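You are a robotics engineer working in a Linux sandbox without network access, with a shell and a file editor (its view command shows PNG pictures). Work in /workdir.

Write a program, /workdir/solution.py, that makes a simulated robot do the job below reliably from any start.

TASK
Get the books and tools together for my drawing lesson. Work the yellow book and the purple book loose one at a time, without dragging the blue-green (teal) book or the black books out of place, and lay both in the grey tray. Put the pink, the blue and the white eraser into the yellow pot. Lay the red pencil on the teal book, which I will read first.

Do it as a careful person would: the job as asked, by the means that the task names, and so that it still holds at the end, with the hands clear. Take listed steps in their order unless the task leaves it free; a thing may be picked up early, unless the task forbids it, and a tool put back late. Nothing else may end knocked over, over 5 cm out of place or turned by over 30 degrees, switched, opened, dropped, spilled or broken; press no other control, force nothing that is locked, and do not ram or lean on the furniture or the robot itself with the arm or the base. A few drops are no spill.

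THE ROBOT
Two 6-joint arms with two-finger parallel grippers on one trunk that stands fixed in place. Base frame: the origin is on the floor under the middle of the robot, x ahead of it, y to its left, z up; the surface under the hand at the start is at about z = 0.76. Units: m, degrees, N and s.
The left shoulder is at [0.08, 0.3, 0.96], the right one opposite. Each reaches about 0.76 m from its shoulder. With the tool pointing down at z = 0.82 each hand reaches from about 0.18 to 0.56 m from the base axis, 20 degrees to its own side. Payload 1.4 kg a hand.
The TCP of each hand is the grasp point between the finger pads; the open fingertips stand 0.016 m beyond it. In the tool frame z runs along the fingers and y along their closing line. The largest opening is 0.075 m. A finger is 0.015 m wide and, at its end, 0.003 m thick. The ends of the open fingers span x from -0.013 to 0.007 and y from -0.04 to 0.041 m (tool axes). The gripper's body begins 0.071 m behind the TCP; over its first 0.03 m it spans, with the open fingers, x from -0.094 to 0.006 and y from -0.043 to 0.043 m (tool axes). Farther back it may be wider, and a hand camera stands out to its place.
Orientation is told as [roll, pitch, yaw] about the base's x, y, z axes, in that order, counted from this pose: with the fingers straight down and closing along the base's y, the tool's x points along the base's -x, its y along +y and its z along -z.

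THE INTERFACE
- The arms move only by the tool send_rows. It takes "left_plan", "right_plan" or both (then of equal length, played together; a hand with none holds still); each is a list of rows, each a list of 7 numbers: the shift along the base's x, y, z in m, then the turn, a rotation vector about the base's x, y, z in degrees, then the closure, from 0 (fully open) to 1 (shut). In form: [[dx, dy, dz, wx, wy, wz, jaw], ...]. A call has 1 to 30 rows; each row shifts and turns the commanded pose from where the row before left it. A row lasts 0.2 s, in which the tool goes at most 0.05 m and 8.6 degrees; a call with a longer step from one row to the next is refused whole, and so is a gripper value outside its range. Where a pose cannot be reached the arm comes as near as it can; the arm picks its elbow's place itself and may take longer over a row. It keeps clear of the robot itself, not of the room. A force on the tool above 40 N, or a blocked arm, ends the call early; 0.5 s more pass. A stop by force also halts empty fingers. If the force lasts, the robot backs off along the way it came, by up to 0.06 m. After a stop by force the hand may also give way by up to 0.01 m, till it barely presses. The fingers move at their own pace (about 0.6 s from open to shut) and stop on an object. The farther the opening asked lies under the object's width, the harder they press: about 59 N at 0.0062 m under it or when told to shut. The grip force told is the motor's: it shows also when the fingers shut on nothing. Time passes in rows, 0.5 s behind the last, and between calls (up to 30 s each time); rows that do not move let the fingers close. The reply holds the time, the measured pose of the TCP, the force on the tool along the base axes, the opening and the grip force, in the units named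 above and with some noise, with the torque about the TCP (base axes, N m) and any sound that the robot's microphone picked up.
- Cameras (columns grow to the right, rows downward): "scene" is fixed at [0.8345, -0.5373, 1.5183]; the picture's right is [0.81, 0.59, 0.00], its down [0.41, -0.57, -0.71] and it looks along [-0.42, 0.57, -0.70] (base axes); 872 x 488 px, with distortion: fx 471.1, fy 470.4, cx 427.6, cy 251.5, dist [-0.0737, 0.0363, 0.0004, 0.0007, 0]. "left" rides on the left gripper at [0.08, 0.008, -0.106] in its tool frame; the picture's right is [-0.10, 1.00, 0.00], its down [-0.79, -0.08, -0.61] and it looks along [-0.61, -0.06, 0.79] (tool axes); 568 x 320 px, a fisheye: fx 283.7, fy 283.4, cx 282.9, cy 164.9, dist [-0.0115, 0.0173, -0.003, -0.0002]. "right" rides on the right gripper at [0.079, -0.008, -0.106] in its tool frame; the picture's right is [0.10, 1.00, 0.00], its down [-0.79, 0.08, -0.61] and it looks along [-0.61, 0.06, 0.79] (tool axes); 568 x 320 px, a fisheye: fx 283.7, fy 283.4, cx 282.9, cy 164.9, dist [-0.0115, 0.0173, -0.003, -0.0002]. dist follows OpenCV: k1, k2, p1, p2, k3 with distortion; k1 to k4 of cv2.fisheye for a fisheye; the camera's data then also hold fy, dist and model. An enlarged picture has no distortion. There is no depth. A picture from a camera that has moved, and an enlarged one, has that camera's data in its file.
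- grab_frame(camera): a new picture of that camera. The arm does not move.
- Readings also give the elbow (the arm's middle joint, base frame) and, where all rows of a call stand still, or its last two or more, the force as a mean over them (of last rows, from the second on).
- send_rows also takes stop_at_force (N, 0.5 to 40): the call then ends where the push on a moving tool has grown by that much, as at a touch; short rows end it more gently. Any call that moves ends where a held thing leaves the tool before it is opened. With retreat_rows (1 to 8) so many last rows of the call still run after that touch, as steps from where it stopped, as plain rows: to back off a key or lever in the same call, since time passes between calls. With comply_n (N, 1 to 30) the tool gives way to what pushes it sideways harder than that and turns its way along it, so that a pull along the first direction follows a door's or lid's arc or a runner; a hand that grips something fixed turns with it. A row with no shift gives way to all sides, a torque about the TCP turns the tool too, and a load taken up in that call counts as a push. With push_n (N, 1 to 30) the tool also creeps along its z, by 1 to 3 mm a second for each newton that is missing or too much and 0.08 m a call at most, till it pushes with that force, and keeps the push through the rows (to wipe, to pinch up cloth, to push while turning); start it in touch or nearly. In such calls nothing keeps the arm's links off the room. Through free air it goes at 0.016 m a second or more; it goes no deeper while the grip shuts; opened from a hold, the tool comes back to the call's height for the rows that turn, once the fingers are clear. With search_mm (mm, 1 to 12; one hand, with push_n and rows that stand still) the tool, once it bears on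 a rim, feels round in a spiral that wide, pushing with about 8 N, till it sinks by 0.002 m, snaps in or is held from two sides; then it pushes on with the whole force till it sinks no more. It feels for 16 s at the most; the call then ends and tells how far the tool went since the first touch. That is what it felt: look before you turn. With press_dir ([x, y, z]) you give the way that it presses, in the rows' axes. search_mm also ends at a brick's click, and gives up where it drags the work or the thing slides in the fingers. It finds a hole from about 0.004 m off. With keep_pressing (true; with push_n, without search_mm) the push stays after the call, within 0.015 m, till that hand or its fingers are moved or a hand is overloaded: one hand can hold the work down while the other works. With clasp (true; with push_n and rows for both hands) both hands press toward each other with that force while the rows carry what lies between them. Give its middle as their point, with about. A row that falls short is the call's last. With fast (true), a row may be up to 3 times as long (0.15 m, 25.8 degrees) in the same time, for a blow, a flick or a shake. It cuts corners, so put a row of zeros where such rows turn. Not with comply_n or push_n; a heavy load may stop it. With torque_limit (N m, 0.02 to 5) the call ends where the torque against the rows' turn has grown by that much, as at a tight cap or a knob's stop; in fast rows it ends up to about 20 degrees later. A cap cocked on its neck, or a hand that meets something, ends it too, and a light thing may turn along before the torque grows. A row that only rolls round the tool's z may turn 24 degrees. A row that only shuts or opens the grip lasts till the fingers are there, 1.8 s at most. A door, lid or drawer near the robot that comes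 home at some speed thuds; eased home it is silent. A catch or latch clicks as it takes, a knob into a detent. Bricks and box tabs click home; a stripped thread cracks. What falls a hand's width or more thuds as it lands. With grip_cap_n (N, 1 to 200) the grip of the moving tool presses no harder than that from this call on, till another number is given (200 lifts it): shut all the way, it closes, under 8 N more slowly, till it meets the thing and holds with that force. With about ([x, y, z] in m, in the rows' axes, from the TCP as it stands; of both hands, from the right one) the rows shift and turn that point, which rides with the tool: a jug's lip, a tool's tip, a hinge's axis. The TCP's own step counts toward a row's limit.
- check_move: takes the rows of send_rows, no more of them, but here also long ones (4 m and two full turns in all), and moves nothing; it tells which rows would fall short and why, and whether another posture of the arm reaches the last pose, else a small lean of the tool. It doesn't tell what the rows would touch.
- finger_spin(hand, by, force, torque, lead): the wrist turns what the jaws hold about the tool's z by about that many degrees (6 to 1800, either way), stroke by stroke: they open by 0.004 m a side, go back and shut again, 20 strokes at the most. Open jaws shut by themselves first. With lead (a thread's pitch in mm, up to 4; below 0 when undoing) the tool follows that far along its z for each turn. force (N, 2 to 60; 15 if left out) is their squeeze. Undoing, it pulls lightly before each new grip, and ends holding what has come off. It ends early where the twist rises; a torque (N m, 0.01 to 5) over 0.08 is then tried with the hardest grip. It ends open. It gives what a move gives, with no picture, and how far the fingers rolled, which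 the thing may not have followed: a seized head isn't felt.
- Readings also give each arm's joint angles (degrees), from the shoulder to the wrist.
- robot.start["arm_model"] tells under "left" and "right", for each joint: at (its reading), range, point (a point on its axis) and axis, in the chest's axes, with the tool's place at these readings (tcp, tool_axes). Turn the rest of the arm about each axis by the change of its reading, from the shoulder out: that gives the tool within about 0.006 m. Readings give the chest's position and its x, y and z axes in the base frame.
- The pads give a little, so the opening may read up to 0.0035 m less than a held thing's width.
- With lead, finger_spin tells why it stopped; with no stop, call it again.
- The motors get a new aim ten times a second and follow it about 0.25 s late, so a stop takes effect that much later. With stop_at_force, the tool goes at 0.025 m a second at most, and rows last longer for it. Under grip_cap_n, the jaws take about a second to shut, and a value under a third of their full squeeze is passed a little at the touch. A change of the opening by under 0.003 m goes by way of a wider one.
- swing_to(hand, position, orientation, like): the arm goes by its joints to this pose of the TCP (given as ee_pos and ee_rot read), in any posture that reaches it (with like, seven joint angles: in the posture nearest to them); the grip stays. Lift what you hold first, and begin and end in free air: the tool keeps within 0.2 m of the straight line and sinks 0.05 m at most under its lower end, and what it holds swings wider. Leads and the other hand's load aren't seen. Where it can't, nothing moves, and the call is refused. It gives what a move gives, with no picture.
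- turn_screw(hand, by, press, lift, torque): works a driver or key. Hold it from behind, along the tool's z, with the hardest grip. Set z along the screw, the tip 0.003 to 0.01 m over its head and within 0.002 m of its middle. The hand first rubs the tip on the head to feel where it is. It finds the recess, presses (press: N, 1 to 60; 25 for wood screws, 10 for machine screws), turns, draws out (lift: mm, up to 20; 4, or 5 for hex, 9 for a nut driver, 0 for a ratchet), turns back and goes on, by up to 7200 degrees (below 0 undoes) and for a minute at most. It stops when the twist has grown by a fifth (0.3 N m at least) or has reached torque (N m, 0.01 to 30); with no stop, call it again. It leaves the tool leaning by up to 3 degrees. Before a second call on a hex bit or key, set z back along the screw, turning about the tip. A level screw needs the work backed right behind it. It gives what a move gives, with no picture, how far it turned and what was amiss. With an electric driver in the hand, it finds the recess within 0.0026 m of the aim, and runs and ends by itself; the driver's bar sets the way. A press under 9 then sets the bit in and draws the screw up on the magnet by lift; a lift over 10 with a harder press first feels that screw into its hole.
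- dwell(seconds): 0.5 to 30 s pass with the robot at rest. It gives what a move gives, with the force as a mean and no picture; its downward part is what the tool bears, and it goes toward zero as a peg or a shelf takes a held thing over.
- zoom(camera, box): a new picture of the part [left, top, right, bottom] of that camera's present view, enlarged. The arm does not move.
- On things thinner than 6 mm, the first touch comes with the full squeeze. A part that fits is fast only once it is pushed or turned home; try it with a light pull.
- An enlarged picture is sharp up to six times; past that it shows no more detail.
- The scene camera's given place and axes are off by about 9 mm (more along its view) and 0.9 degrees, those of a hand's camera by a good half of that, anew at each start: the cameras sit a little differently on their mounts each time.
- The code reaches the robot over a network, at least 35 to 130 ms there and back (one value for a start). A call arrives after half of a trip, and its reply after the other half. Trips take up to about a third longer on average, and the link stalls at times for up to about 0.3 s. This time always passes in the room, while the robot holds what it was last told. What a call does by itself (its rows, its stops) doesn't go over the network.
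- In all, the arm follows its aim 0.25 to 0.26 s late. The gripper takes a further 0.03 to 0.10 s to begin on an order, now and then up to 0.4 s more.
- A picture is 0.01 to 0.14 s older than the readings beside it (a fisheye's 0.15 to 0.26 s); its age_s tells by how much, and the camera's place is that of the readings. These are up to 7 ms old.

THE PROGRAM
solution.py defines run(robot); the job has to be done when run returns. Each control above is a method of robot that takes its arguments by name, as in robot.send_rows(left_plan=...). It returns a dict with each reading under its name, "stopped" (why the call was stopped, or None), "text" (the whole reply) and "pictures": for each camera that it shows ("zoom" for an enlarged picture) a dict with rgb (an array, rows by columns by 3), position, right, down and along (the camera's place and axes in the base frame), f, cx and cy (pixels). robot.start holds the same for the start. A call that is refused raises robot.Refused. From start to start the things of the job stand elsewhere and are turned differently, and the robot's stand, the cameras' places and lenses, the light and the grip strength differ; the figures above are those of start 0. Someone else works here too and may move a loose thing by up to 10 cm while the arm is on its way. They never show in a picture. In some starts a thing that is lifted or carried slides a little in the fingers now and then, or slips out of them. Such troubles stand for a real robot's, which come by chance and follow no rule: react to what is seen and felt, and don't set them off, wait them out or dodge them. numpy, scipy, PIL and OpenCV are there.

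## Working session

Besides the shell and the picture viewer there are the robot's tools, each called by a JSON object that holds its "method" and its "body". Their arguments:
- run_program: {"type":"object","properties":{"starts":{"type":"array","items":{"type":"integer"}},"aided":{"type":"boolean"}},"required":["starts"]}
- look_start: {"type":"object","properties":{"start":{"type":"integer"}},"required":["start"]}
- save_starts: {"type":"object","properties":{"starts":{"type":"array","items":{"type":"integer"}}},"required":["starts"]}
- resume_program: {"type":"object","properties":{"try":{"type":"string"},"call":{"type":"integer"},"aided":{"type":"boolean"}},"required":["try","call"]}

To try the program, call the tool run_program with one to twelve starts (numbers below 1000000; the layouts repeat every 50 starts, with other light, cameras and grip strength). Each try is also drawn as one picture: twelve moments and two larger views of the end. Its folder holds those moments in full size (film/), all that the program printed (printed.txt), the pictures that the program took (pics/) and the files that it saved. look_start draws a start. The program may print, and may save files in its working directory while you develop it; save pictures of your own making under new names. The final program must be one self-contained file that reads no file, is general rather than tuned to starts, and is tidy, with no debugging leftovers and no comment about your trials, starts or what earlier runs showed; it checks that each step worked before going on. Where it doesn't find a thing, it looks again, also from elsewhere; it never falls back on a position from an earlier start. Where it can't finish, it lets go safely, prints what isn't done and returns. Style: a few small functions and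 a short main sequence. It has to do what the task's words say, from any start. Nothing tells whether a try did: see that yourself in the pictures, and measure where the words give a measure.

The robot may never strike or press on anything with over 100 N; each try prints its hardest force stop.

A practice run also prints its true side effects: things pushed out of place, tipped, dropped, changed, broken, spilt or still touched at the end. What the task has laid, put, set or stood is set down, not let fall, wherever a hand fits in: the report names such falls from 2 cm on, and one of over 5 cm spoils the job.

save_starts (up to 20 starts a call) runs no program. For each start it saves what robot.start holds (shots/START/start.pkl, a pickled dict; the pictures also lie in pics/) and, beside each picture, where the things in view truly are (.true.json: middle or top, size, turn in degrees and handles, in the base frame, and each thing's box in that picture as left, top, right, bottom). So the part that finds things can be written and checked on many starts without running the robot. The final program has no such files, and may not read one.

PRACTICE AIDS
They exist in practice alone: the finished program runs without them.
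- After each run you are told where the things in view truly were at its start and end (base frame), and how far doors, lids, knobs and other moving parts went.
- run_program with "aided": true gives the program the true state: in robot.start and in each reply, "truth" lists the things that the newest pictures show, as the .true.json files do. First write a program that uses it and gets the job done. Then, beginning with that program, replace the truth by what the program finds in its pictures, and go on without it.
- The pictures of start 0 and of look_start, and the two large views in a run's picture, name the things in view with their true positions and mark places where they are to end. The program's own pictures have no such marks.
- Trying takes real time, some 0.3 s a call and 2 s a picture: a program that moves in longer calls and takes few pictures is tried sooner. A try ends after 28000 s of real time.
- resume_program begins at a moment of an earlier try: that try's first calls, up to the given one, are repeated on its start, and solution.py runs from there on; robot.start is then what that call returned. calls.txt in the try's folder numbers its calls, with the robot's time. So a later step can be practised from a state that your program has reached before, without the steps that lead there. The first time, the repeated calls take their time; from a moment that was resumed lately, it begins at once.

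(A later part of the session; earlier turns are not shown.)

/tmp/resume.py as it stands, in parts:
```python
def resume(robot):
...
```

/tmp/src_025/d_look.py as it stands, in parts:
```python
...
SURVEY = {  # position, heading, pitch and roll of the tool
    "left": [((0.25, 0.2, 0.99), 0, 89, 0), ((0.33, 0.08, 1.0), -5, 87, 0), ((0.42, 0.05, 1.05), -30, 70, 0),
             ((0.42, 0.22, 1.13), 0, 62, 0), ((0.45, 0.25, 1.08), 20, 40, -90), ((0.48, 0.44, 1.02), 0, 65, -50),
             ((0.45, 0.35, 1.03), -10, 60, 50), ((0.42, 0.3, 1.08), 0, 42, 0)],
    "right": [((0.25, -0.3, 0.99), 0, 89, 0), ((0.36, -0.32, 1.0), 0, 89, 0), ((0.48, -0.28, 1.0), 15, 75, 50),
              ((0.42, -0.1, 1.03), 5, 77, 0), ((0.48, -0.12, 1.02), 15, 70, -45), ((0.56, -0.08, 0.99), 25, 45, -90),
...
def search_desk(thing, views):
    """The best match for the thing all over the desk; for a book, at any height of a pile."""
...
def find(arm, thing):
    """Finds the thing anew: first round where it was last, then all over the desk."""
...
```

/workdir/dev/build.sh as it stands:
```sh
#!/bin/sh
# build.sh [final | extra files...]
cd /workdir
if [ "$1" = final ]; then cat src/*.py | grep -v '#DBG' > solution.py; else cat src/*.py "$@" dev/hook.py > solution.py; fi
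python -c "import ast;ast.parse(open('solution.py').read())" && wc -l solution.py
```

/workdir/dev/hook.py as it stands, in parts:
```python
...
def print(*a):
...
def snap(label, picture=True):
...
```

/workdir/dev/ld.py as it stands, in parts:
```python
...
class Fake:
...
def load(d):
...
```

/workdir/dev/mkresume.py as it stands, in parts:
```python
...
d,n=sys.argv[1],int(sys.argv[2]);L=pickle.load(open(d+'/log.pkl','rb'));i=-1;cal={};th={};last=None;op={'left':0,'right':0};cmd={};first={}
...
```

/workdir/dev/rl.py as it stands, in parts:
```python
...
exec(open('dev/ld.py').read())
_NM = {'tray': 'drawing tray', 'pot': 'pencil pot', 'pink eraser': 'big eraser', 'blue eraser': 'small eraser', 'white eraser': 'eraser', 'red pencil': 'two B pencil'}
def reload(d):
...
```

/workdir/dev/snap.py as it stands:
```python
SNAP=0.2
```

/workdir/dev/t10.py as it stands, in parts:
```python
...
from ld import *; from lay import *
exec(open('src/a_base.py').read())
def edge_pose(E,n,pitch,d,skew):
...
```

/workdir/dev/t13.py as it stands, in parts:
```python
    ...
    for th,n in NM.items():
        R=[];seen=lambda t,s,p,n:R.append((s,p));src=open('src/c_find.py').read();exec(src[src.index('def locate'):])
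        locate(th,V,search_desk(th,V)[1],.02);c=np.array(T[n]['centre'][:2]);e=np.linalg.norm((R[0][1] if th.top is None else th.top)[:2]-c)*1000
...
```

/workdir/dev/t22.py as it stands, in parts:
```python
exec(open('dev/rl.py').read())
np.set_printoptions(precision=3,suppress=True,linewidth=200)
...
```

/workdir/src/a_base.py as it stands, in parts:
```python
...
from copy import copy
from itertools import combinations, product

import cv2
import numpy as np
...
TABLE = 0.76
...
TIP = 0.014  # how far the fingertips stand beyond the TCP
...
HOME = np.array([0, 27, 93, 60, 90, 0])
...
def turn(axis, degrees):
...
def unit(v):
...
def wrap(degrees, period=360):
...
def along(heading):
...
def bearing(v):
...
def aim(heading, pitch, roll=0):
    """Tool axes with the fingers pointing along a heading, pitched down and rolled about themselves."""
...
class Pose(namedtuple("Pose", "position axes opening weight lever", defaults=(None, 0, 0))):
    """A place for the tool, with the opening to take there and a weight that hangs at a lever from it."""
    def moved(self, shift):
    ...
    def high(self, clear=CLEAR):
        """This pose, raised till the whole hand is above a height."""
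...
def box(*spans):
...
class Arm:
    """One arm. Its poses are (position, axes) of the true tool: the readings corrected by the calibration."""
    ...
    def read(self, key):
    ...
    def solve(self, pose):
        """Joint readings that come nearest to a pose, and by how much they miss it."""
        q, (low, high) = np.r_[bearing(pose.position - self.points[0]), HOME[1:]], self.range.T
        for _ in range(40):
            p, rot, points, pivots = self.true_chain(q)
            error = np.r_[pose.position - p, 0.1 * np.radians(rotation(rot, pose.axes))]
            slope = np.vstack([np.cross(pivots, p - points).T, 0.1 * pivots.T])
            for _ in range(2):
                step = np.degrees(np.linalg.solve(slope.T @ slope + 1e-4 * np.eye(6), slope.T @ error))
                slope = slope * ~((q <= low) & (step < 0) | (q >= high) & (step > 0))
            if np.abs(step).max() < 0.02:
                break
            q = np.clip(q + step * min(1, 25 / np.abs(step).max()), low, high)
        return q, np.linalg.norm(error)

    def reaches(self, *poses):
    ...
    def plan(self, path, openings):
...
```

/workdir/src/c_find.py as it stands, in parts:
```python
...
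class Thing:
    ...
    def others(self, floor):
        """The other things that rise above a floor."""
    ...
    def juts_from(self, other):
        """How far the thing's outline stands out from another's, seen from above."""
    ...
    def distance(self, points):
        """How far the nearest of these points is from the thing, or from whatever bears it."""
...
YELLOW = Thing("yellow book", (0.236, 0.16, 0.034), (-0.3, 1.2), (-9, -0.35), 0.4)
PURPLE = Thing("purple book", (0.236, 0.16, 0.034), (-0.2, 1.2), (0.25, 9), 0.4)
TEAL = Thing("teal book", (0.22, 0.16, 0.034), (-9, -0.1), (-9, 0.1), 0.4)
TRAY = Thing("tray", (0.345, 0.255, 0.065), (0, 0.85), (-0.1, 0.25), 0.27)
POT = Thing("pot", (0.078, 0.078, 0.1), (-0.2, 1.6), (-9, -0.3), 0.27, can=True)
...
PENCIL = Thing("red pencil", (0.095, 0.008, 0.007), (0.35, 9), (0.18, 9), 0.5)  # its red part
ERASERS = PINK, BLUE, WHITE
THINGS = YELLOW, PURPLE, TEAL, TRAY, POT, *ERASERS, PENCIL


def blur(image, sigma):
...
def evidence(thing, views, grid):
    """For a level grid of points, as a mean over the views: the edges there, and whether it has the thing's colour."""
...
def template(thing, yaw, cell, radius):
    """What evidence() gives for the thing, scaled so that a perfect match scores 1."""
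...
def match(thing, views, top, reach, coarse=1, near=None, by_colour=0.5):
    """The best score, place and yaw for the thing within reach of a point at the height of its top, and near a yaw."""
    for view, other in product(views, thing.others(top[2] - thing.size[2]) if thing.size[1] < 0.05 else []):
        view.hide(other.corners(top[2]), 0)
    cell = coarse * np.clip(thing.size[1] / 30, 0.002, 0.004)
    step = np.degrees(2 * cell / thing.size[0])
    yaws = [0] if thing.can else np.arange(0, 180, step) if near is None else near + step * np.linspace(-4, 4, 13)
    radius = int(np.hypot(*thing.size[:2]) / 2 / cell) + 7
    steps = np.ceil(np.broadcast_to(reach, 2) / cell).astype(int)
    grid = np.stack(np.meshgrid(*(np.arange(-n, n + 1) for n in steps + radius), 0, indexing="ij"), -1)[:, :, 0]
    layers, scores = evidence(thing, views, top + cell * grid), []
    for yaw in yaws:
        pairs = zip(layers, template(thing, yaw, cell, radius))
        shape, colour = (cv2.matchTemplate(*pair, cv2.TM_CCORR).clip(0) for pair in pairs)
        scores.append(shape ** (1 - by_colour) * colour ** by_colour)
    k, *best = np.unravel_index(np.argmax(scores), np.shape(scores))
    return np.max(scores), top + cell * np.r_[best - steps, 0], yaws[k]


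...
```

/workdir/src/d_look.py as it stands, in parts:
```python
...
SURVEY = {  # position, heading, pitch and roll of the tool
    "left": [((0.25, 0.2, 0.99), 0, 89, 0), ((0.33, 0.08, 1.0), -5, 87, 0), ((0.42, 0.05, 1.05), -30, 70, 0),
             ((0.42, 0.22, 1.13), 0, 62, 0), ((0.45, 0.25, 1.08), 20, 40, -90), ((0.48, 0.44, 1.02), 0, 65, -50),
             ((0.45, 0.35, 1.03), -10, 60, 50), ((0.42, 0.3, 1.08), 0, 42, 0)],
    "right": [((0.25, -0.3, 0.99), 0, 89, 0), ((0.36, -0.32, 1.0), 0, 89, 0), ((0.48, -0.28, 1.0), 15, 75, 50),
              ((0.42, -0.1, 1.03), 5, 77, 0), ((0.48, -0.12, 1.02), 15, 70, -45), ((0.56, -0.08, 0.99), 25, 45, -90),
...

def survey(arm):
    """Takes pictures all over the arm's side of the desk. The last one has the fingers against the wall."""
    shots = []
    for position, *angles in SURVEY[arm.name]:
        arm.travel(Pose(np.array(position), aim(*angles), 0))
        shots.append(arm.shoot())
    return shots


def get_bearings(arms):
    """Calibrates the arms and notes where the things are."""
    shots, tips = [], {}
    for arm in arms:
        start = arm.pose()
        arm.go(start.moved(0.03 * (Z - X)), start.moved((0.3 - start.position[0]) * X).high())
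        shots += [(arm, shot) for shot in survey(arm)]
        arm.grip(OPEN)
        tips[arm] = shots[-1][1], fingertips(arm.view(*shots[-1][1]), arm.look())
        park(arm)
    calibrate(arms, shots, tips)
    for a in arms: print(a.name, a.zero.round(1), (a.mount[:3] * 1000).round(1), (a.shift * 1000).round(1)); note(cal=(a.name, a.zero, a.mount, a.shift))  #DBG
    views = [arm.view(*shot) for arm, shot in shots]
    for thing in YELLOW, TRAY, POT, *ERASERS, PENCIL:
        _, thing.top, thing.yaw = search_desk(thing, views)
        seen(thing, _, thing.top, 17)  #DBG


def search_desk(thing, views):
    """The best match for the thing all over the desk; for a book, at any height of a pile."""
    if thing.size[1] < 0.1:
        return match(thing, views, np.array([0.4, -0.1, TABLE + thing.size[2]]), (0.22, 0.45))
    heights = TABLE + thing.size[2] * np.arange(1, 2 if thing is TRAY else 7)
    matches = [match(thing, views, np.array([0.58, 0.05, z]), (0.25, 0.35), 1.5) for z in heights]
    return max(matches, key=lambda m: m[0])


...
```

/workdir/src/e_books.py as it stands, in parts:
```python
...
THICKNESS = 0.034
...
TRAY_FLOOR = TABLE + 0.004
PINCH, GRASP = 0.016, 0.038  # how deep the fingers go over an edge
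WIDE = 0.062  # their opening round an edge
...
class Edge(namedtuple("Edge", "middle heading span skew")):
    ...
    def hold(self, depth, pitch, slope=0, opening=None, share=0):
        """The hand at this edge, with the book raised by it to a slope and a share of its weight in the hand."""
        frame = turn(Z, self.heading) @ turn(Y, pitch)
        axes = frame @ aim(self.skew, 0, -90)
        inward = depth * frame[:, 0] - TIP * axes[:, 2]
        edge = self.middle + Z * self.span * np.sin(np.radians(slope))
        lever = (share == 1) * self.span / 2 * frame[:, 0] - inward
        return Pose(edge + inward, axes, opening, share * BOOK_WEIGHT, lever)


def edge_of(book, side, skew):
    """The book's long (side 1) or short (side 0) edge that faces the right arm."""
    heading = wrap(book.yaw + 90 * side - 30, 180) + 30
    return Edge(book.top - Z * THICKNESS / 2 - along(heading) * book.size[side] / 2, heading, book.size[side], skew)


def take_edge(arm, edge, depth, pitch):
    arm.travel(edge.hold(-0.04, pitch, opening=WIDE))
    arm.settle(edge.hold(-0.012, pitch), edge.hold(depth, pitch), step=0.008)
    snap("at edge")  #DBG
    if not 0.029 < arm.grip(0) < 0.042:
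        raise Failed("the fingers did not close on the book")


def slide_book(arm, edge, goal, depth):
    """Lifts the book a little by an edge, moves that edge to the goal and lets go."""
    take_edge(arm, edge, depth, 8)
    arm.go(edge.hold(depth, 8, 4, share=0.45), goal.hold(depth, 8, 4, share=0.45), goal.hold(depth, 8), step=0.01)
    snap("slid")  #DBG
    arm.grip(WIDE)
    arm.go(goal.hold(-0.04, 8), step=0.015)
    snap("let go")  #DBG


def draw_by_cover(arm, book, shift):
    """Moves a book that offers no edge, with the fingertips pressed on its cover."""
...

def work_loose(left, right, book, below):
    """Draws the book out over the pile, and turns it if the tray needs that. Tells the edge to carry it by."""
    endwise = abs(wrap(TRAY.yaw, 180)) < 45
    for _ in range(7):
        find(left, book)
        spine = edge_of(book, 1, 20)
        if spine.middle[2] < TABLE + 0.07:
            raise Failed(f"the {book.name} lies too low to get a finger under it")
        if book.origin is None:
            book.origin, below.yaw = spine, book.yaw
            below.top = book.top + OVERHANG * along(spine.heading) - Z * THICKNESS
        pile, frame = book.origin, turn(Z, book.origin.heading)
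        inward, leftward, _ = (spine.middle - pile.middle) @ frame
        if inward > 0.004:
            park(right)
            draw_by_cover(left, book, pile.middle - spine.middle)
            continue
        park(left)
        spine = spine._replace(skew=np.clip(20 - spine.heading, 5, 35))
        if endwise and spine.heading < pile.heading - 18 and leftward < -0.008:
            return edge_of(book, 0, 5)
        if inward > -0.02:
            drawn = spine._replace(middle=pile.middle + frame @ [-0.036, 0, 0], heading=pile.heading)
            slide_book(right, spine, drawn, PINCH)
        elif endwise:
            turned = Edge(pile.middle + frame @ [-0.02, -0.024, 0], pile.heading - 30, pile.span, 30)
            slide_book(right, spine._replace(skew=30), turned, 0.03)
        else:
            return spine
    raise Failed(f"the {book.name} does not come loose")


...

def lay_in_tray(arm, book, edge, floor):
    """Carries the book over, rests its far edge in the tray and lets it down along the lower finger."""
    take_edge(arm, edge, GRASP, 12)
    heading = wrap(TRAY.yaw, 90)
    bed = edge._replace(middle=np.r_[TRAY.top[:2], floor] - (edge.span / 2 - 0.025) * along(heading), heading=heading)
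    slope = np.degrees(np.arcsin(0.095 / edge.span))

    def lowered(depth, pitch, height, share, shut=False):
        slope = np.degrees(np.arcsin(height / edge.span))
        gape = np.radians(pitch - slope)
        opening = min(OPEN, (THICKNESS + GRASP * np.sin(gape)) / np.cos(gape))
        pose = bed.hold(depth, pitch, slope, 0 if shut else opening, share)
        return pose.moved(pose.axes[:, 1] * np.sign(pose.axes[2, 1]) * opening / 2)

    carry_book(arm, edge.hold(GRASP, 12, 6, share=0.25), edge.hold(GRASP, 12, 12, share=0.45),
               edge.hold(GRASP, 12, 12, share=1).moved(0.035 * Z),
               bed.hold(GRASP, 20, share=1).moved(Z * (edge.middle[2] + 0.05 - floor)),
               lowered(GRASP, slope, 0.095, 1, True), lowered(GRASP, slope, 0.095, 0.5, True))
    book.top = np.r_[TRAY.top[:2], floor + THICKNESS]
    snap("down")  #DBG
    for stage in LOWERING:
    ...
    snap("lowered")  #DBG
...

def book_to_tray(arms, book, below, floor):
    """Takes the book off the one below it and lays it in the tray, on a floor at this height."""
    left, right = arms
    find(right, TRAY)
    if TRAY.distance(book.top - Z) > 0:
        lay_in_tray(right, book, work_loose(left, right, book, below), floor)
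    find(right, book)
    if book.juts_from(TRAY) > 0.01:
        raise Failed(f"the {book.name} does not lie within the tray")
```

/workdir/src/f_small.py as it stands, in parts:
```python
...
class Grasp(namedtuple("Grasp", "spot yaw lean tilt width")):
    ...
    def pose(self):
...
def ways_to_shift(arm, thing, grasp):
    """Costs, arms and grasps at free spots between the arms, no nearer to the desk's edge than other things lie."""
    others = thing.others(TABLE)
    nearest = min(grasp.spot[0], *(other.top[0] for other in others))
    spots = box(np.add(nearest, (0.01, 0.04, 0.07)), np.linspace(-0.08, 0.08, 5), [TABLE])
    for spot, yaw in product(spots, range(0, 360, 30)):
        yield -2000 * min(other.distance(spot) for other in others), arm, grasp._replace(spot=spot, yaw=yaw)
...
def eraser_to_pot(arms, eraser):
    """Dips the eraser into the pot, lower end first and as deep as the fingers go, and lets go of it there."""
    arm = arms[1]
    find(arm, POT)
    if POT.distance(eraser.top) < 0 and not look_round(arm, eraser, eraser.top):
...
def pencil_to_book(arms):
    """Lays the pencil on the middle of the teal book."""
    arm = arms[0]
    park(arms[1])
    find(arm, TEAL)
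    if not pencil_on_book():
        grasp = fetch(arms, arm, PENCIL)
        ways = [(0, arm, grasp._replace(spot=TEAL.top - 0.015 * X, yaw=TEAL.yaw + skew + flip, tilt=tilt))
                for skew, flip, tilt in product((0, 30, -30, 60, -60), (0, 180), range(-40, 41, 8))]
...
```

```bash
cd /workdir && cp -r src /tmp/src_034 && python - <<'E'
def sub(f,*pairs):
    s=open(f).read()
    for a,b in pairs:
        assert s.count(a)==1,(f,a)
        s=s.replace(a,b)
    open(f,'w').write(s)
sub('src/a_base.py',
('''        q, (low, high) = np.r_[bearing(pose.position - self.points[0]), HOME[1:]], self.range.T
''','''        q, (low, high) = np.r_[self.axes[0, 2] * bearing(pose.position - self.points[0]), HOME[1:]], self.range.T
'''),
("from itertools import combinations, product\n","from itertools import combinations, product\nfrom types import SimpleNamespace\n"))
sub('src/c_find.py',
("THINGS = YELLOW, PURPLE, TEAL, TRAY, POT, *ERASERS, PENCIL\n","THINGS = YELLOW, PURPLE, TEAL, TRAY, POT, *ERASERS, PENCIL\nDESK = SimpleNamespace(heading=0)  # from its front edge to its back\n"),
('''    layers, scores = evidence(thing, views, top + cell * grid), []
''','''    axes = cell * turn(Z, DESK.heading).T
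    layers, scores = evidence(thing, views, top + grid @ axes), []
'''),
("template(thing, yaw, cell, radius))\n","template(thing, yaw - DESK.heading, cell, radius))\n"),
("top + cell * np.r_[best - steps, 0], yaws[k]","top + np.r_[best - steps, 0] @ axes, yaws[k]"))
sub('src/d_look.py',
('''    "left": [((0.25, 0.2, 0.99), 0, 89, 0), ((0.33, 0.08, 1.0), -5, 87, 0), ((0.42, 0.05, 1.05), -30, 70, 0),
             ((0.42, 0.22, 1.13), 0, 62, 0), ((0.45, 0.25, 1.08), 20, 40, -90), ((0.48, 0.44, 1.02), 0, 65, -50),
             ((0.45, 0.35, 1.03), -10, 60, 50), ((0.42, 0.3, 1.08), 0, 42, 0)],
''','''    "left": [((0.22, 0.48, 1.13), 50, 62, 0), ((0.25, 0.2, 0.99), 0, 89, 0), ((0.33, 0.08, 1.0), -5, 87, 0),
             ((0.42, 0.05, 1.05), -30, 70, 0), ((0.42, 0.22, 1.13), 0, 62, 0), ((0.45, 0.25, 1.08), 20, 40, -90),
             ((0.48, 0.44, 1.02), 0, 65, -50), ((0.45, 0.35, 1.03), -10, 60, 50), ((0.42, 0.3, 1.08), 0, 42, 0)],
'''),
('''def survey(arm):''','''def arm_for(arms, *places):
    """The arm that is best placed for these places. The other one gets out of its way."""
    near, far = sorted(arms, key=lambda arm: np.linalg.norm(places - arm.points[0], axis=1).max())
    park(far)
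    return near


def survey(arm):'''),
('''        _, thing.top, thing.yaw = search_desk(thing, views)
''','''        _, thing.top, thing.yaw = search_desk(thing, views)
        DESK.heading = wrap(YELLOW.yaw + 90, 180)  # the pile lies square to the desk
'''),
("np.array([0.4, -0.1, TABLE + thing.size[2]]), (0.22, 0.45))","turn(Z, DESK.heading) @ [0.4, -0.1, TABLE + thing.size[2]], (0.22, 0.45))"),
("np.array([0.58, 0.05, z]), (0.25, 0.35), 1.5)","np.array([0.5, 0.1, z]), (0.35, 0.55), 1.5)"))
sub('src/e_books.py',
("axes = frame @ aim(self.skew, 0, -90)","axes = frame @ aim(self.skew, 0, -90 * np.sign(self.skew))"),
("edge that faces the right arm.","edge that faces the robot or its right side."),
('''def work_loose(left, right, book, below):
    """Draws the book out over the pile, and turns it if the tray needs that. Tells the edge to carry it by."""
    endwise = abs(wrap(TRAY.yaw, 180)) < 45
    for _ in range(7):
        find(left, book)
''','''def carrier(arms, spine):
    """The arm that is to take a book, and the spine with that arm's skew. The other one gets out of its way."""
    left, right = arms
    if right.reaches(spine.hold(GRASP, 12), Pose(TRAY.top - 0.1 * along(DESK.heading), aim(DESK.heading, 57))):
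        park(left)
        return right, spine._replace(skew=np.clip(20 + DESK.heading - spine.heading, 5, 35))
    park(right)
    return left, spine._replace(skew=-30)


def work_loose(arms, book, below):
    """Draws the book out over the pile, and turns it if the tray needs that. Tells the arm and edge to carry it by."""
    endwise = abs(wrap(TRAY.yaw - DESK.heading, 180)) < 45
    for _ in range(7):
        arm = arm_for(arms, book.top)
        find(arm, book)
'''),
('''            park(right)
            draw_by_cover(left, book, pile.middle - spine.middle)
            continue
        park(left)
        spine = spine._replace(skew=np.clip(20 - spine.heading, 5, 35))
''','''            draw_by_cover(arm, book, pile.middle - spine.middle)
            continue
        arm, spine = carrier(arms, spine)
'''),
("return edge_of(book, 0, 5)","return arm, edge_of(book, 0, 5)"),
("slide_book(right, spine, drawn","slide_book(arm, spine, drawn"),
("slide_book(right, spine._replace","slide_book(arm, spine._replace"),
("            return spine\n","            return arm, spine\n"),
("def lay_in_tray(arm, book, edge, floor):","def lay_in_tray(arm, edge, book, floor):"),
('''    heading = wrap(TRAY.yaw, 90)
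    bed = edge._replace(middle=np.r_[TRAY.top[:2], floor] - (edge.span / 2 - 0.025) * along(heading), heading=heading)
''','''    heading = DESK.heading + wrap(TRAY.yaw - DESK.heading, 90)
    room = 0.4 * (TRAY.top[2] - floor)  # for the hand, behind the tray's near wall
    bed = edge._replace(middle=np.r_[TRAY.top[:2], floor] - (edge.span / 2 - room) * along(heading), heading=heading)
'''),
(".moved(Z * (edge.middle[2] + 0.05 - floor)),",".moved(Z * (edge.middle[2] + 0.05 - floor) - 0.035 * along(heading)),"),
('''    left, right = arms
    find(right, TRAY)
    if TRAY.distance(book.top - Z) > 0:
        lay_in_tray(right, book, work_loose(left, right, book, below), floor)
    find(right, book)
''','''    arm = arm_for(arms, TRAY.top)
    find(arm, TRAY)
    if TRAY.distance(book.top - Z) > 0:
        lay_in_tray(*work_loose(arms, book, below), book, floor)
    elif book.juts_from(TRAY) > 0.01:
        draw_by_cover(arm, book, (TRAY.top - book.top) * [1, 1, 0])
    find(arm_for(arms, TRAY.top), book)
'''))
sub('src/f_small.py',
('''    others = thing.others(TABLE)
    nearest = min(grasp.spot[0], *(other.top[0] for other in others))
    spots = box(np.add(nearest, (0.01, 0.04, 0.07)), np.linspace(-0.08, 0.08, 5), [TABLE])
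''','''    others, inward = thing.others(TABLE), along(DESK.heading)
    nearest = min(grasp.spot @ inward, *(other.top @ inward for other in others))
    spots = [np.array([(nearest + depth - y * inward[1]) / inward[0], y, TABLE])
             for depth, y in product((0.01, 0.04, 0.07), np.linspace(-0.08, 0.08, 5))]
'''),
("    arm = arms[1]\n","    arm = arm_for(arms, POT.top, eraser.top)\n"),
("    arm = arms[0]\n    park(arms[1])\n","    arm = arm_for(arms, TEAL.top)\n"),
("        ways = [(0, arm, grasp._replace(spot=TEAL.top - 0.015 * X, yaw","        spot = TEAL.top - 0.015 * along(DESK.heading)\n        ways = [(0, arm, grasp._replace(spot=spot, yaw"))
E
cat > dev/t24.py <<'E'
exec(open('dev/rl.py').read())
import json
np.set_printoptions(precision=3,suppress=True,linewidth=200)
park=lambda a:None
for s in list(range(41)):
    S=pickle.load(open('shots/%d/start.pkl'%s,'rb'));arms=Arm(Fake(S),'left'),Arm(Fake(S),'right')
    T=json.load(open(f'shots/{s}/pics/000_scene.true.json'));T=T if isinstance(T,list) else T.get('things',T)
    b=max([t for t in T if t['name']=='book'],key=lambda t:t['centre'][2]);tr=[t for t in T if t['name']=='drawing tray'][0]
    DESK.heading=45*(s==40);YELLOW.top,YELLOW.yaw=np.r_[b['centre'][:2],.93],90+DESK.heading;TRAY.top=np.r_[tr['centre'][:2],.825]
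    e=edge_of(YELLOW,1,20);r=arms[1]
    m=[max([d for d in np.arange(-.1,.3,.02) if r.reaches(p.moved(d*unit((p.position-r.points[0])*[1,1,0])))],default=-1) for p in (e.hold(GRASP,12),Pose(TRAY.top - 0.1 * along(DESK.heading), aim(DESK.heading, 57)))]
    if min(m)<.09: print(s,carrier(arms,e)[0].name,np.array(m))
for p,*a in SURVEY['left']: q,e=arms[0].solve(Pose(np.array(p),aim(*a)));print(q.round(),round(e*1000))
E
python dev/t24.py
```

```text
0 right [0.02 0.06]
1 right [0.04 0.06]
2 right [0.06 0.  ]
3 right [0.06 0.1 ]
4 right [0.06 0.1 ]
5 right [0.06 0.1 ]
6 right [0.06 0.1 ]
8 right [0.04 0.  ]
9 right [0.02 0.06]
10 right [0.02 0.06]
11 right [0.   0.02]
12 right [0.02 0.06]
13 right [0.02 0.06]
14 right [0.06 0.1 ]
17 right [0.02 0.06]
19 right [0.06 0.1 ]
21 right [0.02 0.  ]
22 right [0.06 0.02]
23 right [0.04 0.04]
25 right [0.06 0.1 ]
26 right [0.06 0.1 ]
27 right [0.06 0.1 ]
30 right [0.06 0.1 ]
31 right [0.02 0.06]
33 right [0.06 0.12]
34 right [0.06 0.04]
35 right [0.06 0.1 ]
36 right [0.02 0.02]
37 right [0.02 0.06]
38 right [0.02 0.06]
39 right [0.1  0.06]
40 left [-0.08 -0.1 ]
[-48. -13.  81.  84.  91.   2.] 0
[ 23.  -5. 106.  77.  90.  23.] 0
[36. 23. 71. 83. 92. 31.] 0
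[35. 35. 40. 84. 92.  5.] 0
[14. 16. 51. 85. 97. 12.] 0
[ 25.  -1. 100.  41. 123. -57.] 0
[-16.  20.  73.  62.  83. -64.] 0
[-15.  10.  85.  56.  78.  28.] 0
[ -0. -12. 103.  41.  90.  -0.] 0
```

```bash
cd /workdir && python - <<'E'
s=open('src/e_books.py').read()
a=s.index("def carrier");b=s.index("def work_loose")
s=s[:a]+'''def carrier(arms, spine):
    """The right arm takes a book, unless the desk is turned away from it. Tells the arm, and the spine with its skew."""
    left, right = arms
    if DESK.heading > 20:
        park(right)
        return left, spine._replace(skew=-30)
    park(left)
    return right, spine._replace(skew=np.clip(20 + DESK.heading - spine.heading, 5, 35))


'''+s[b:]
open('src/e_books.py','w').write(s)
E
echo "SNAP = 0.22" > /tmp/snap.py; dev/build.sh /tmp/snap.py
```

```text
1059 solution.py
```

{"method": "run_program", "body": {"starts": [40,49], "aided": true}}

```text
start 40: the program ran to its end; ended at 628 s after 377 calls; force stops 0; side effects: none; picture: runs/037_start40/film.png
truly, at the start (base frame, m): book middle [0.246, 0.56, 0.913], turned 50.0 degrees; drawing tray middle [0.509, 0.368, 0.792], turned 45.0 degrees; book middle [0.26, 0.574, 0.879], turned 50.0 degrees; big eraser middle [0.231, 0.375, 0.766], turned 101.0 degrees; pencil pot middle [0.381, 0.091, 0.81], turned 55.0 degrees; eraser middle [0.547, 0.029, 0.766], turned -77.0 degrees; small eraser middle [0.483, 0.047, 0.765], turned 115.0 degrees; two B pencil middle [0.288, 0.221, 0.764], turned -30.0 degrees; book middle [0.269, 0.594, 0.845], turned 50.0 degrees; book middle [0.286, 0.605, 0.811], turned 50.0 degrees; book middle [0.283, 0.608, 0.777], turned 50.0 degrees; instrument drawer middle [0.245, 0.457, 0.659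], slid to 0.0 (shut 0.0, open 0.32)
truly, at the end (base frame, m): book middle [0.246, 0.56, 0.913], turned 50.0 degrees; drawing tray middle [0.509, 0.368, 0.792], turned 45.0 degrees; book middle [0.26, 0.574, 0.879], turned 50.0 degrees; pencil pot middle [0.382, 0.091, 0.81], turned 54.0 degrees; eraser middle [0.376, 0.074, 0.798], turned -37.0 degrees; two B pencil middle [0.288, 0.221, 0.764], turned -30.0 degrees; book middle [0.269, 0.594, 0.845], turned 50.0 degrees; book middle [0.286, 0.605, 0.811], turned 50.0 degrees; book middle [0.283, 0.608, 0.777], turned 50.0 degrees; long ruler middle [0.515, 0.741, 0.761], turned 133.0 degrees
truly, parts that move: instrument drawer slides from 0 (shut) to 320 (open) mm: 0 at the start, 0 to 0 on the way, 0 at the end; eraser drawer slides from 0 (shut) to 320 (open) mm: 0 at the start, 0 to 0 on the way, 0 at the end; shavings drawer slides from 0 (shut) to 50 (open) mm: 0 at the start, 0 to 0 on the way, 0 at the end; sharpener crank turns from 0 (shut) to 360 (open) degrees: 0 at the start, 0 to 0 on the way, 0 at the end
[118] Trouble: the left arm does not reach
[140] Trouble: the left arm does not reach
[162] Trouble: the left arm does not reach
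[184] Trouble: the left arm does not reach
[206] Trouble: the left arm does not reach
[228] Trouble: the left arm does not reach
[250] Trouble: the left arm does not reach
[377] Not in its place: yellow book, purple book, red pencil

start 49: the program ran to its end; ended at 649 s after 371 calls; force stops 0; side effects: none; picture: runs/037_start49/film.png
truly, at the start (base frame, m): book middle [0.52, 0.222, 0.913], turned 5.0 degrees; drawing tray middle [0.57, -0.1, 0.792], turned 0.0 degrees; book middle [0.54, 0.222, 0.879], turned 5.0 degrees; big eraser middle [0.343, -0.009, 0.766], turned 40.0 degrees; pencil pot middle [0.294, -0.146, 0.81], turned 15.0 degrees; eraser middle [0.476, -0.33, 0.766], turned -116.0 degrees; small eraser middle [0.344, -0.292, 0.765], turned 47.0 degrees; two B pencil middle [0.312, 0.112, 0.764], turned 135.0 degrees; book middle [0.56, 0.23, 0.845], turned 5.0 degrees; hard pencil middle [0.6, -0.35, 0.764], turned -8.0 degrees; soft pencil middle [0.595, -0.385, 0.764], turned 3.0 degrees; book middle [0.58, 0.226, 0.811], turned 5.0 degrees; book middle [0.58, 0.23, 0.777], turned 5.0 degrees; shavings drawer middle [0.666, -0.515, 0.781], slid to 0.0 (shut 0.0, open 0.05); colour pencil middle [0.79, -0.285, 0.764], turned 1.0 degrees; colour pencil middle [0.8, -0.25, 0.764], turned -2.0 degrees
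truly, at the end (base frame, m): book middle [0.615, -0.089, 0.781], turned -32.0 degrees; drawing tray middle [0.574, -0.099, 0.792], turned 0.0 degrees; book middle [0.589, -0.089, 0.815], turned -78.0 degrees; pencil pot middle [0.294, -0.145, 0.81], turned 15.0 degrees; two B pencil middle [0.544, 0.228, 0.866], turned -90.0 degrees; book middle [0.56, 0.23, 0.845], turned -43.0 degrees
truly, parts that move: shavings drawer slides from 0 (shut) to 50 (open) mm: 0 at the start, 0 to 0 on the way, 0 at the end; eraser drawer slides from 0 (shut) to 320 (open) mm: 0 at the start, 0 to 0 on the way, 0 at the end; instrument drawer slides from 0 (shut) to 320 (open) mm: 0 at the start, 0 to 0 on the way, 0 at the end; lamp switch turns from -10 (shut) to 10 (open) degrees: 10 at the start, 10 to 10 on the way, 10 at the end; sharpener crank turns from 0 (shut) to 360 (open) degrees: 0 at the start, 0 to 0 on the way, 0 at the end; pencil drawer slides from 0 (shut) to 320 (open) mm: 0 at the start, 0 to 0 on the way, 0 at the end
[248] Trouble: the blue eraser is not in the fingers
[371] Not in its place: nothing
```

```bash
cd /workdir; head -16 runs/037_start40/out.txt | cut -c1-260; grep -h "\] down rows\|\] lowered" runs/037_start49/out.txt | cut -c1-150; cat > dev/t25.py <<'E'
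# t25.py run lo hi: commanded vs measured joints per call
import pickle,sys,numpy as np
L=pickle.load(open(sys.argv[1]+'/log.pkl','rb'));i=-1
for k,a,r in L:
    if k!='note':
        i+=1;last=k,a,r
    elif 'command' in a and int(sys.argv[2])<=i<=int(sys.argv[3]):
        n,q=a['command'];K,A,R=last
        print(i,K,n,len(A.get(n+'_plan',[])),q.round().astype(int),np.delete(R[n+'_joint angles'],2).round().astype(int),R[n+'_ee_pos'],R[n+'_contact_force'],[l[:330] for l in R['text'].split('\n') if 'reach' in l or 'stopped' in l])
E
python dev/t25.py runs/037_start40 108 120
```

```text
left [-0.6 -0.3 -0.3 -2.3  0.2 -2. ] [10.6  1.8 -6.2] [-10.   -7.3  -0.7]
right [-0.9 -0.5  0.4  3.1 -3.  -5.6] [ 0.2  6.7 -6.8] [17.8  2.3 -3.3]
   [64] seen yellow book 0.51 [0.26  0.592 0.896] 139.8 err [ 14.  32. -34.]
   [64] seen tray 0.43 [0.503 0.364 0.825] 135.5 err [-6. -4.  0.]
   [64] seen pot 0.51 [0.386 0.092 0.86 ] 0 err [5. 1. 0.]
   [64] seen pink eraser 0.77 [0.228 0.376 0.773] 99.3 err [-3.  1.  0.]
   [64] seen blue eraser 0.84 [0.48  0.051 0.771] 114.6 err [-3.  4.  0.]
   [64] seen white eraser 0.82 [0.544 0.033 0.772] 103.7 err [-3.  4.  0.]
   [64] seen red pencil 0.61 [0.06  0.263 0.767] 89.3 err [-228.   42.    0.]
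   [71] seen tray 0.35 [0.503 0.367 0.825] 135.5 err [-6. -1.  0.]
   [78] NOT SEEN yellow book 0.38 [0.287 0.572 0.896] 139.8 err [ 41.  12. -34.]
   [81] NOT SEEN yellow book 0.39 [0.289 0.573 0.896] 139.8 err [ 43.  13. -34.]
   [114] seen yellow book 0.67 [0.243 0.555 0.93 ] 134.0 err [-3. -5.  0.]
  ! 116 send_rows ["left hand out of reach, approached as far as the arm can: row 21 (row 21: the arm would meet the robot's body; short by 0.011 m and 7.0 degrees)"]
Trouble: the left arm does not reach
   [118] trouble rows 29 w 0.0000 f [0.1, -0.3, 0.3]
   [109] down rows 28 w 0.0338 f [-7.5, -1.3, 0.3] | yellow book [0.594, -0.092, 0.825] [0.764, 0.886]
   [116] lowered rows 6 w 0.0742 f [4.0, -0.3, -2.1] | tray [0.574, -0.099, 0.792] [0.76, 0.825] | yellow book [0.615, -0.09, 0.781] [0.764, 0.798]
   [171] down rows 30 w 0.0338 f [-6.8, -0.9, -2.4] | purple book [0.571, -0.093, 0.859] [0.798, 0.92]
   [178] lowered rows 6 w 0.0740 f [4.8, 1.3, -0.6] | purple book [0.589, -0.089, 0.815] [0.798, 0.832]
109 send_rows left 15 [-51 -33 101  85  91   4] [-51 -34 102  84  91   4] [0.1565, 0.4172, 1.0926] [1.7, -1.6, -2.6] []
112 send_rows left 12 [-25 -37 107  85 114 -20] [-25 -37 107  84 113 -20] [0.1445, 0.4261, 1.0951] [0.2, 0.8, 2.2] []
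115 send_rows right 6 [-60   1  99  71  92   0] [-60   1  99  71  92   0] [0.19, -0.5354, 0.9942] [-0.9, -1.4, 0.7] []
116 send_rows left 29 [-113   25  139   73   12  -49] [-96 -11 128  85  30 -24] [0.1823, 0.4256, 1.0151] [4.3, -1.8, 0.1] ["left hand out of reach, approached as far as the arm can: row 21 (row 21: the arm would meet the robot's body; short by 0.011 m and 7.0 degrees)"]
117 dwell left 0 [-96 -11 128  85  30 -25] [-96 -11 128  85  30 -25] [0.1824, 0.4249, 1.0154] [2.4, 0.0, 1.6] []
120 send_rows left 6 [-108  -21  123   86   38  -20] [-107  -20  124   86   38  -20] [0.1457, 0.4398, 1.0308] [0.3, -0.1, -1.3] []
```

```bash
cd /workdir
python dev/mkresume.py runs/037_start40 115 && cat >> /tmp/resume.py <<'E'

def run(robot):
    import re
    a = resume(robot)[0]; R = turn(Z, 45)
    def hold(mid, h, skew, roll, depth, pitch, z=.913):
        frame = turn(Z, h + 45) @ turn(Y, pitch); axes = frame @ aim(skew, 0, roll)
        return Pose(R @ np.r_[mid, z] + depth * frame[:, 0] - TIP * axes[:, 2], axes)
    def test(pose):
        q, e = a.solve(pose)
        if e > .002: return ' ik'
        via = np.r_[q[0], 20, 100, q[3:]]
        path = [*np.linspace(a.command, via, 13)[1:], *np.linspace(via, q, 11)[1:]]
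        t = robot._r.check_move(**a.plan(path, [.062] * len(path)))["text"]
        if "body" not in t and "short" not in t: return ' OK'
        if not hasattr(test, 'x'): test.x = 1; _b.print(t[:900])
        m = re.findall(r"short by ([\d.]+) m", t)
        return '%s%2.0f' % ('b' if 'body' in t else 's', 1000 * float(m[-1]) if m else -1)
    for name, mid, h in ('spine', (.49, .222), 0), ('spineR', (.49, .18), 0), ('spineL', (.49, .26), 0):
        for roll, skews in (90, (-20, -30, -40)), (-90, (30, 40, 50, 60)):
            _b.print(name, roll, ' | '.join('%d: ' % s + ' '.join(test(hold(mid, h, s, roll, d, 12, z)) for d, z in ((-.065, .913), (-.035, .913), (-.035, 1.), (0, .913), (0, .96), (.016, .913))) for s in skews))
    for name, mid, h in ('end', (.57, .104), 90), ('end-20', (.55, .104), 70):
        _b.print(name, ' | '.join('%d: ' % s + ' '.join(test(hold(mid, h, s, -90, d, 12, z)) for d, z in ((-.08, .913), (-.035, .913), (-.08, 1.), (0, .913), (0, .96))) for s in (-20, -30, -40, -50)))
E
dev/build.sh /tmp/resume.py
```

```text
1095 solution.py
```

{"method": "resume_program", "body": {"try": "037_start40", "call": 115, "aided": true}}

```text
start 40: the program ran to its end; ended at 211 s after 123 calls; force stops 0; side effects: none; picture: runs/038_start40/film.png
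truly, at the start (base frame, m): book middle [0.246, 0.56, 0.913], turned 50.0 degrees; drawing tray middle [0.509, 0.368, 0.792], turned 45.0 degrees; book middle [0.26, 0.574, 0.879], turned 50.0 degrees; big eraser middle [0.231, 0.375, 0.766], turned 101.0 degrees; pencil pot middle [0.381, 0.091, 0.81], turned 55.0 degrees; eraser middle [0.547, 0.029, 0.766], turned -77.0 degrees; small eraser middle [0.483, 0.047, 0.765], turned 115.0 degrees; two B pencil middle [0.288, 0.221, 0.764], turned -30.0 degrees; book middle [0.269, 0.594, 0.845], turned 50.0 degrees; book middle [0.286, 0.605, 0.811], turned 50.0 degrees; book middle [0.283, 0.608, 0.777], turned 50.0 degrees; instrument drawer middle [0.245, 0.457, 0.659], slid to 0.0 (shut 0.0, open 0.32)
truly, at the end (base frame, m): book middle [0.246, 0.56, 0.913], turned 50.0 degrees; drawing tray middle [0.509, 0.368, 0.792], turned 45.0 degrees; book middle [0.26, 0.574, 0.879], turned 50.0 degrees; big eraser middle [0.231, 0.375, 0.766], turned 101.0 degrees; pencil pot middle [0.381, 0.091, 0.81], turned 55.0 degrees; eraser middle [0.547, 0.029, 0.766], turned -77.0 degrees; small eraser middle [0.483, 0.047, 0.765], turned 115.0 degrees; two B pencil middle [0.288, 0.221, 0.764], turned -30.0 degrees; book middle [0.269, 0.594, 0.845], turned 50.0 degrees; book middle [0.286, 0.605, 0.811], turned 50.0 degrees; book middle [0.283, 0.608, 0.777], turned 50.0 degrees
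truly, parts that move: instrument drawer slides from 0 (shut) to 320 (open) mm: 0 at the start, 0 to 0 on the way, 0 at the end; eraser drawer slides from 0 (shut) to 320 (open) mm: 0 at the start, 0 to 0 on the way, 0 at the end; shavings drawer slides from 0 (shut) to 50 (open) mm: 0 at the start, 0 to 0 on the way, 0 at the end
left hand would fall short: row 20, 21, 22 (row 20: the arm would meet the robot's body; short by 0.014 m and 2.0 degrees; no clear posture reaches the last pose from here; it does with the tool turned by [-7.0, 24.0, 17.0] degrees about the base axes)
spine 90 -20: b14 b24  OK  OK  OK  OK | -30: b 4 b14  OK  OK  OK  OK | -40: b 6  OK  ik  OK  OK  OK
spine -90 30:  ik  ik  OK  ik  ik  ik | 40: b18 b27  OK  OK  OK  OK | 50: b18 b17  OK  OK  OK  OK | 60: b 8 b15  ik  OK  OK  OK
spineR 90 -20: b 4  ik  OK  ik  OK  ik | -30: b24 b 4  OK  OK  OK  OK | -40: b13 b23 b 6  OK  OK  OK
spineR -90 30: b28 b35  OK  OK  OK  OK | 40: b22 b26  OK  OK  OK  OK | 50: b 8 b18  ik  OK  OK  OK | 60:  ik  ik  ik  OK  ik  OK
spineL 90 -20: b10  OK  OK  OK  OK  OK | -30: b10  OK  ik  OK  OK  OK | -40:  ik  OK  ik  OK  OK  OK
spineL -90 30:  ik  ik  OK  ik  ik  ik | 40:  ik  ik  OK  ik  ik  ik | 50: b21  ik  OK  OK  OK  OK | 60: b22  OK  OK  OK  OK  OK
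end -20:  ik  ik  ik  ik  ik | -30:  ik  ik  ik  OK  ik | -40:  ik  OK  ik  OK  OK | -50:  OK  OK  OK  OK  OK
end-20 -20:  ik  OK  ik  OK  OK | -30:  OK  OK  ik  OK  OK | -40:  OK  OK  OK  OK  OK | -50:  OK  OK  OK  OK  OK
```

```bash
cd /workdir
python - <<'E'
s=open('src/a_base.py').read()
a='''        q, (low, high) = np.r_[self.axes[0, 2] * bearing(pose.position - self.points[0]), HOME[1:]], self.range.T
'''
b='''        q, (low, high) = np.r_[self.axes[0, 2] * bearing(pose.position - self.points[0]), HOME[1:]], self.range.T.copy()
        low[0], high[0] = q[0] - 60, q[0] + 60  # not over its own back
'''
assert a in s
open('src/a_base.py','w').write(s.replace(a,b))
E
cat > dev/t24.py <<'E'
exec(open('dev/rl.py').read())
S=pickle.load(open('shots/40/start.pkl','rb'));a=Arm(Fake(S),'left')
R=turn(Z,45)
def hold(mid,skew,pitch,z=.913):
    frame=turn(Z,45)@turn(Y,pitch);axes=frame@aim(skew,0,90);return Pose(R@np.r_[mid,z]-TIP*axes[:,2],axes)
for mid,z in ((.46,.267),1.02),((.46,.267),.913),((.478,.24),.913),((.506,.222),.913),((.47,.222),.913),((.47,.242),.913),((.424,.287),.913),((.424,.287),1.02),((.492,.242),.913),((.492,.242),.98):
    o=[]
    for skew in -20,-25,-30:
        p=hold(mid,skew,10,z);q,e=a.solve(p);o.append('%s %2.0f'%(' '.join('%4d'%x for x in q),e*1000))
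    print(mid,z,'r %.3f'%np.hypot(*(p.position-a.points[0])[:2]),' | '.join(o))
E
python dev/t24.py
```

```text
(0.46, 0.267) 1.02 r 0.220 -120    0  130   79   10  -26  0 | -118    4  126   86   12  -33  3 | -116    5  124   86   14  -32  9
(0.46, 0.267) 0.913 r 0.220 -120   17  141   50   10  -26  0 | -118   24  134   64   12  -40  0 | -117   30  128   75   15  -50  0
(0.478, 0.24) 0.913 r 0.225 -112    2  157    6    9   15  0 | -111   11  146   32    9   -7  0 | -110   20  137   54   10  -28  0
(0.506, 0.222) 0.913 r 0.247 -102    4  169  -46   15   56  0 | -102    5  162  -27   11   44  0 | -101    8  153   -1    9   24  0
(0.47, 0.222) 0.913 r 0.212 -112   -1  161    8    9   14  0 | -111    8  151   31    9   -8  0 | -110   17  142   51   10  -28  0
(0.47, 0.242) 0.913 r 0.218 -115    5  153   23    9    0  0 | -113   15  143   45    9  -20  0 | -112   23  136   61   11  -37  0
(0.424, 0.287) 0.913 r 0.201 -130   28  131   77   18  -56  0 | -128   32  127   83   20  -60  0 | -126   34  124   86   23  -61  2
(0.424, 0.287) 1.02 r 0.201 -129    0  128   86   17  -32 14 | -128    0  126   86   18  -31 20 | -126    1  124   86   20  -31 26
(0.492, 0.242) 0.913 r 0.239 -109    2  161  -15   10   34  0 | -108    8  151   11    9   12  0 | -107   17  139   39    9  -12  0
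(0.492, 0.242) 0.98 r 0.239 -109  -15  153   10   10   34  0 | -108   -6  144   33    9   12  0 | -107    5  134   57    9  -12  0
```

```bash
cd /workdir && cat > dev/ed.py <<'E'
def sub(f,*pairs):
    s=open(f).read()
    for a,b in pairs:
        assert s.count(a)==1,(f,a,s.count(a))
        s=s.replace(a,b)
    open(f,'w').write(s)
E
python - <<'E'
exec(open('dev/ed.py').read())
sub('src/e_books.py',
('''        inward = depth * frame[:, 0] - TIP * axes[:, 2]
''','''        aside = 1.2 * max(0, -depth) * (self.skew < 0)  # the left hand has no room to stand straight back
        inward = frame @ [depth, aside, 0] - TIP * axes[:, 2]
'''),
("edge.hold(-0.04, pitch, opening=WIDE)","edge.hold(-0.028, pitch, opening=WIDE)"),
("goal.hold(-0.04, 8)","goal.hold(-0.028, 8)"),
('''            drawn = spine._replace(middle=pile.middle + frame @ [-0.036, 0, 0], heading=pile.heading)
''','''            shift = [-0.036, 0, 0] if spine.skew > 0 else [-0.03, 0.025, 0]
            drawn = spine._replace(middle=pile.middle + frame @ shift, heading=pile.heading)
'''))
E
python dev/mkresume.py runs/037_start40 115 && cat >> /tmp/resume.py <<'E'
SNAP = 0.25
def run(robot):
    arms = resume(robot); DESK.heading = 44; YELLOW.origin = None; PENCIL.top = np.array([.288, .221, .767])
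    for a in (YELLOW, PURPLE, TRAY_FLOOR), (PURPLE, TEAL, TRAY_FLOOR + THICKNESS):
        try: book_to_tray(arms, *a)
        except Failed as e: print("Trouble", e); snap("trouble"); break
E
dev/build.sh /tmp/resume.py
```

```text
1082 solution.py
```

{"method": "resume_program", "body": {"try": "037_start40", "call": 115, "aided": true}}

```text
start 40: the program ran to its end; ended at 353 s after 88 calls; force stops 0; side effects: none; picture: runs/039_start40/film.png
truly, at the start (base frame, m): book middle [0.246, 0.56, 0.913], turned 50.0 degrees; drawing tray middle [0.509, 0.368, 0.792], turned 45.0 degrees; book middle [0.26, 0.574, 0.879], turned 50.0 degrees; big eraser middle [0.231, 0.375, 0.766], turned 101.0 degrees; pencil pot middle [0.381, 0.091, 0.81], turned 55.0 degrees; eraser middle [0.547, 0.029, 0.766], turned -77.0 degrees; small eraser middle [0.483, 0.047, 0.765], turned 115.0 degrees; two B pencil middle [0.288, 0.221, 0.764], turned -30.0 degrees; book middle [0.269, 0.594, 0.845], turned 50.0 degrees; book middle [0.286, 0.605, 0.811], turned 50.0 degrees; book middle [0.283, 0.608, 0.777], turned 50.0 degrees; instrument drawer middle [0.245, 0.457, 0.659], slid to 0.0 (shut 0.0, open 0.32)
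truly, at the end (base frame, m): book middle [0.545, 0.394, 0.781], turned -137.0 degrees; drawing tray middle [0.511, 0.37, 0.792], turned 45.0 degrees; book middle [0.23, 0.57, 0.879], turned 40.0 degrees; big eraser middle [0.231, 0.375, 0.766], turned 101.0 degrees; pencil pot middle [0.381, 0.091, 0.81], turned 55.0 degrees; eraser middle [0.547, 0.029, 0.766], turned -77.0 degrees; small eraser middle [0.483, 0.047, 0.765], turned 115.0 degrees; two B pencil middle [0.288, 0.221, 0.764], turned -30.0 degrees; book middle [0.269, 0.594, 0.845], turned 42.0 degrees; book middle [0.286, 0.605, 0.811], turned 43.0 degrees; book middle [0.283, 0.608, 0.777], turned 43.0 degrees; long ruler middle [0.515, 0.741, 0.761], turned 133.0 degrees
truly, parts that move: instrument drawer slides from 0 (shut) to 320 (open) mm: 0 at the start, 0 to 0 on the way, 0 at the end; eraser drawer slides from 0 (shut) to 320 (open) mm: 0 at the start, 0 to 0 on the way, 0 at the end
[87] Trouble the left arm does not reach
```

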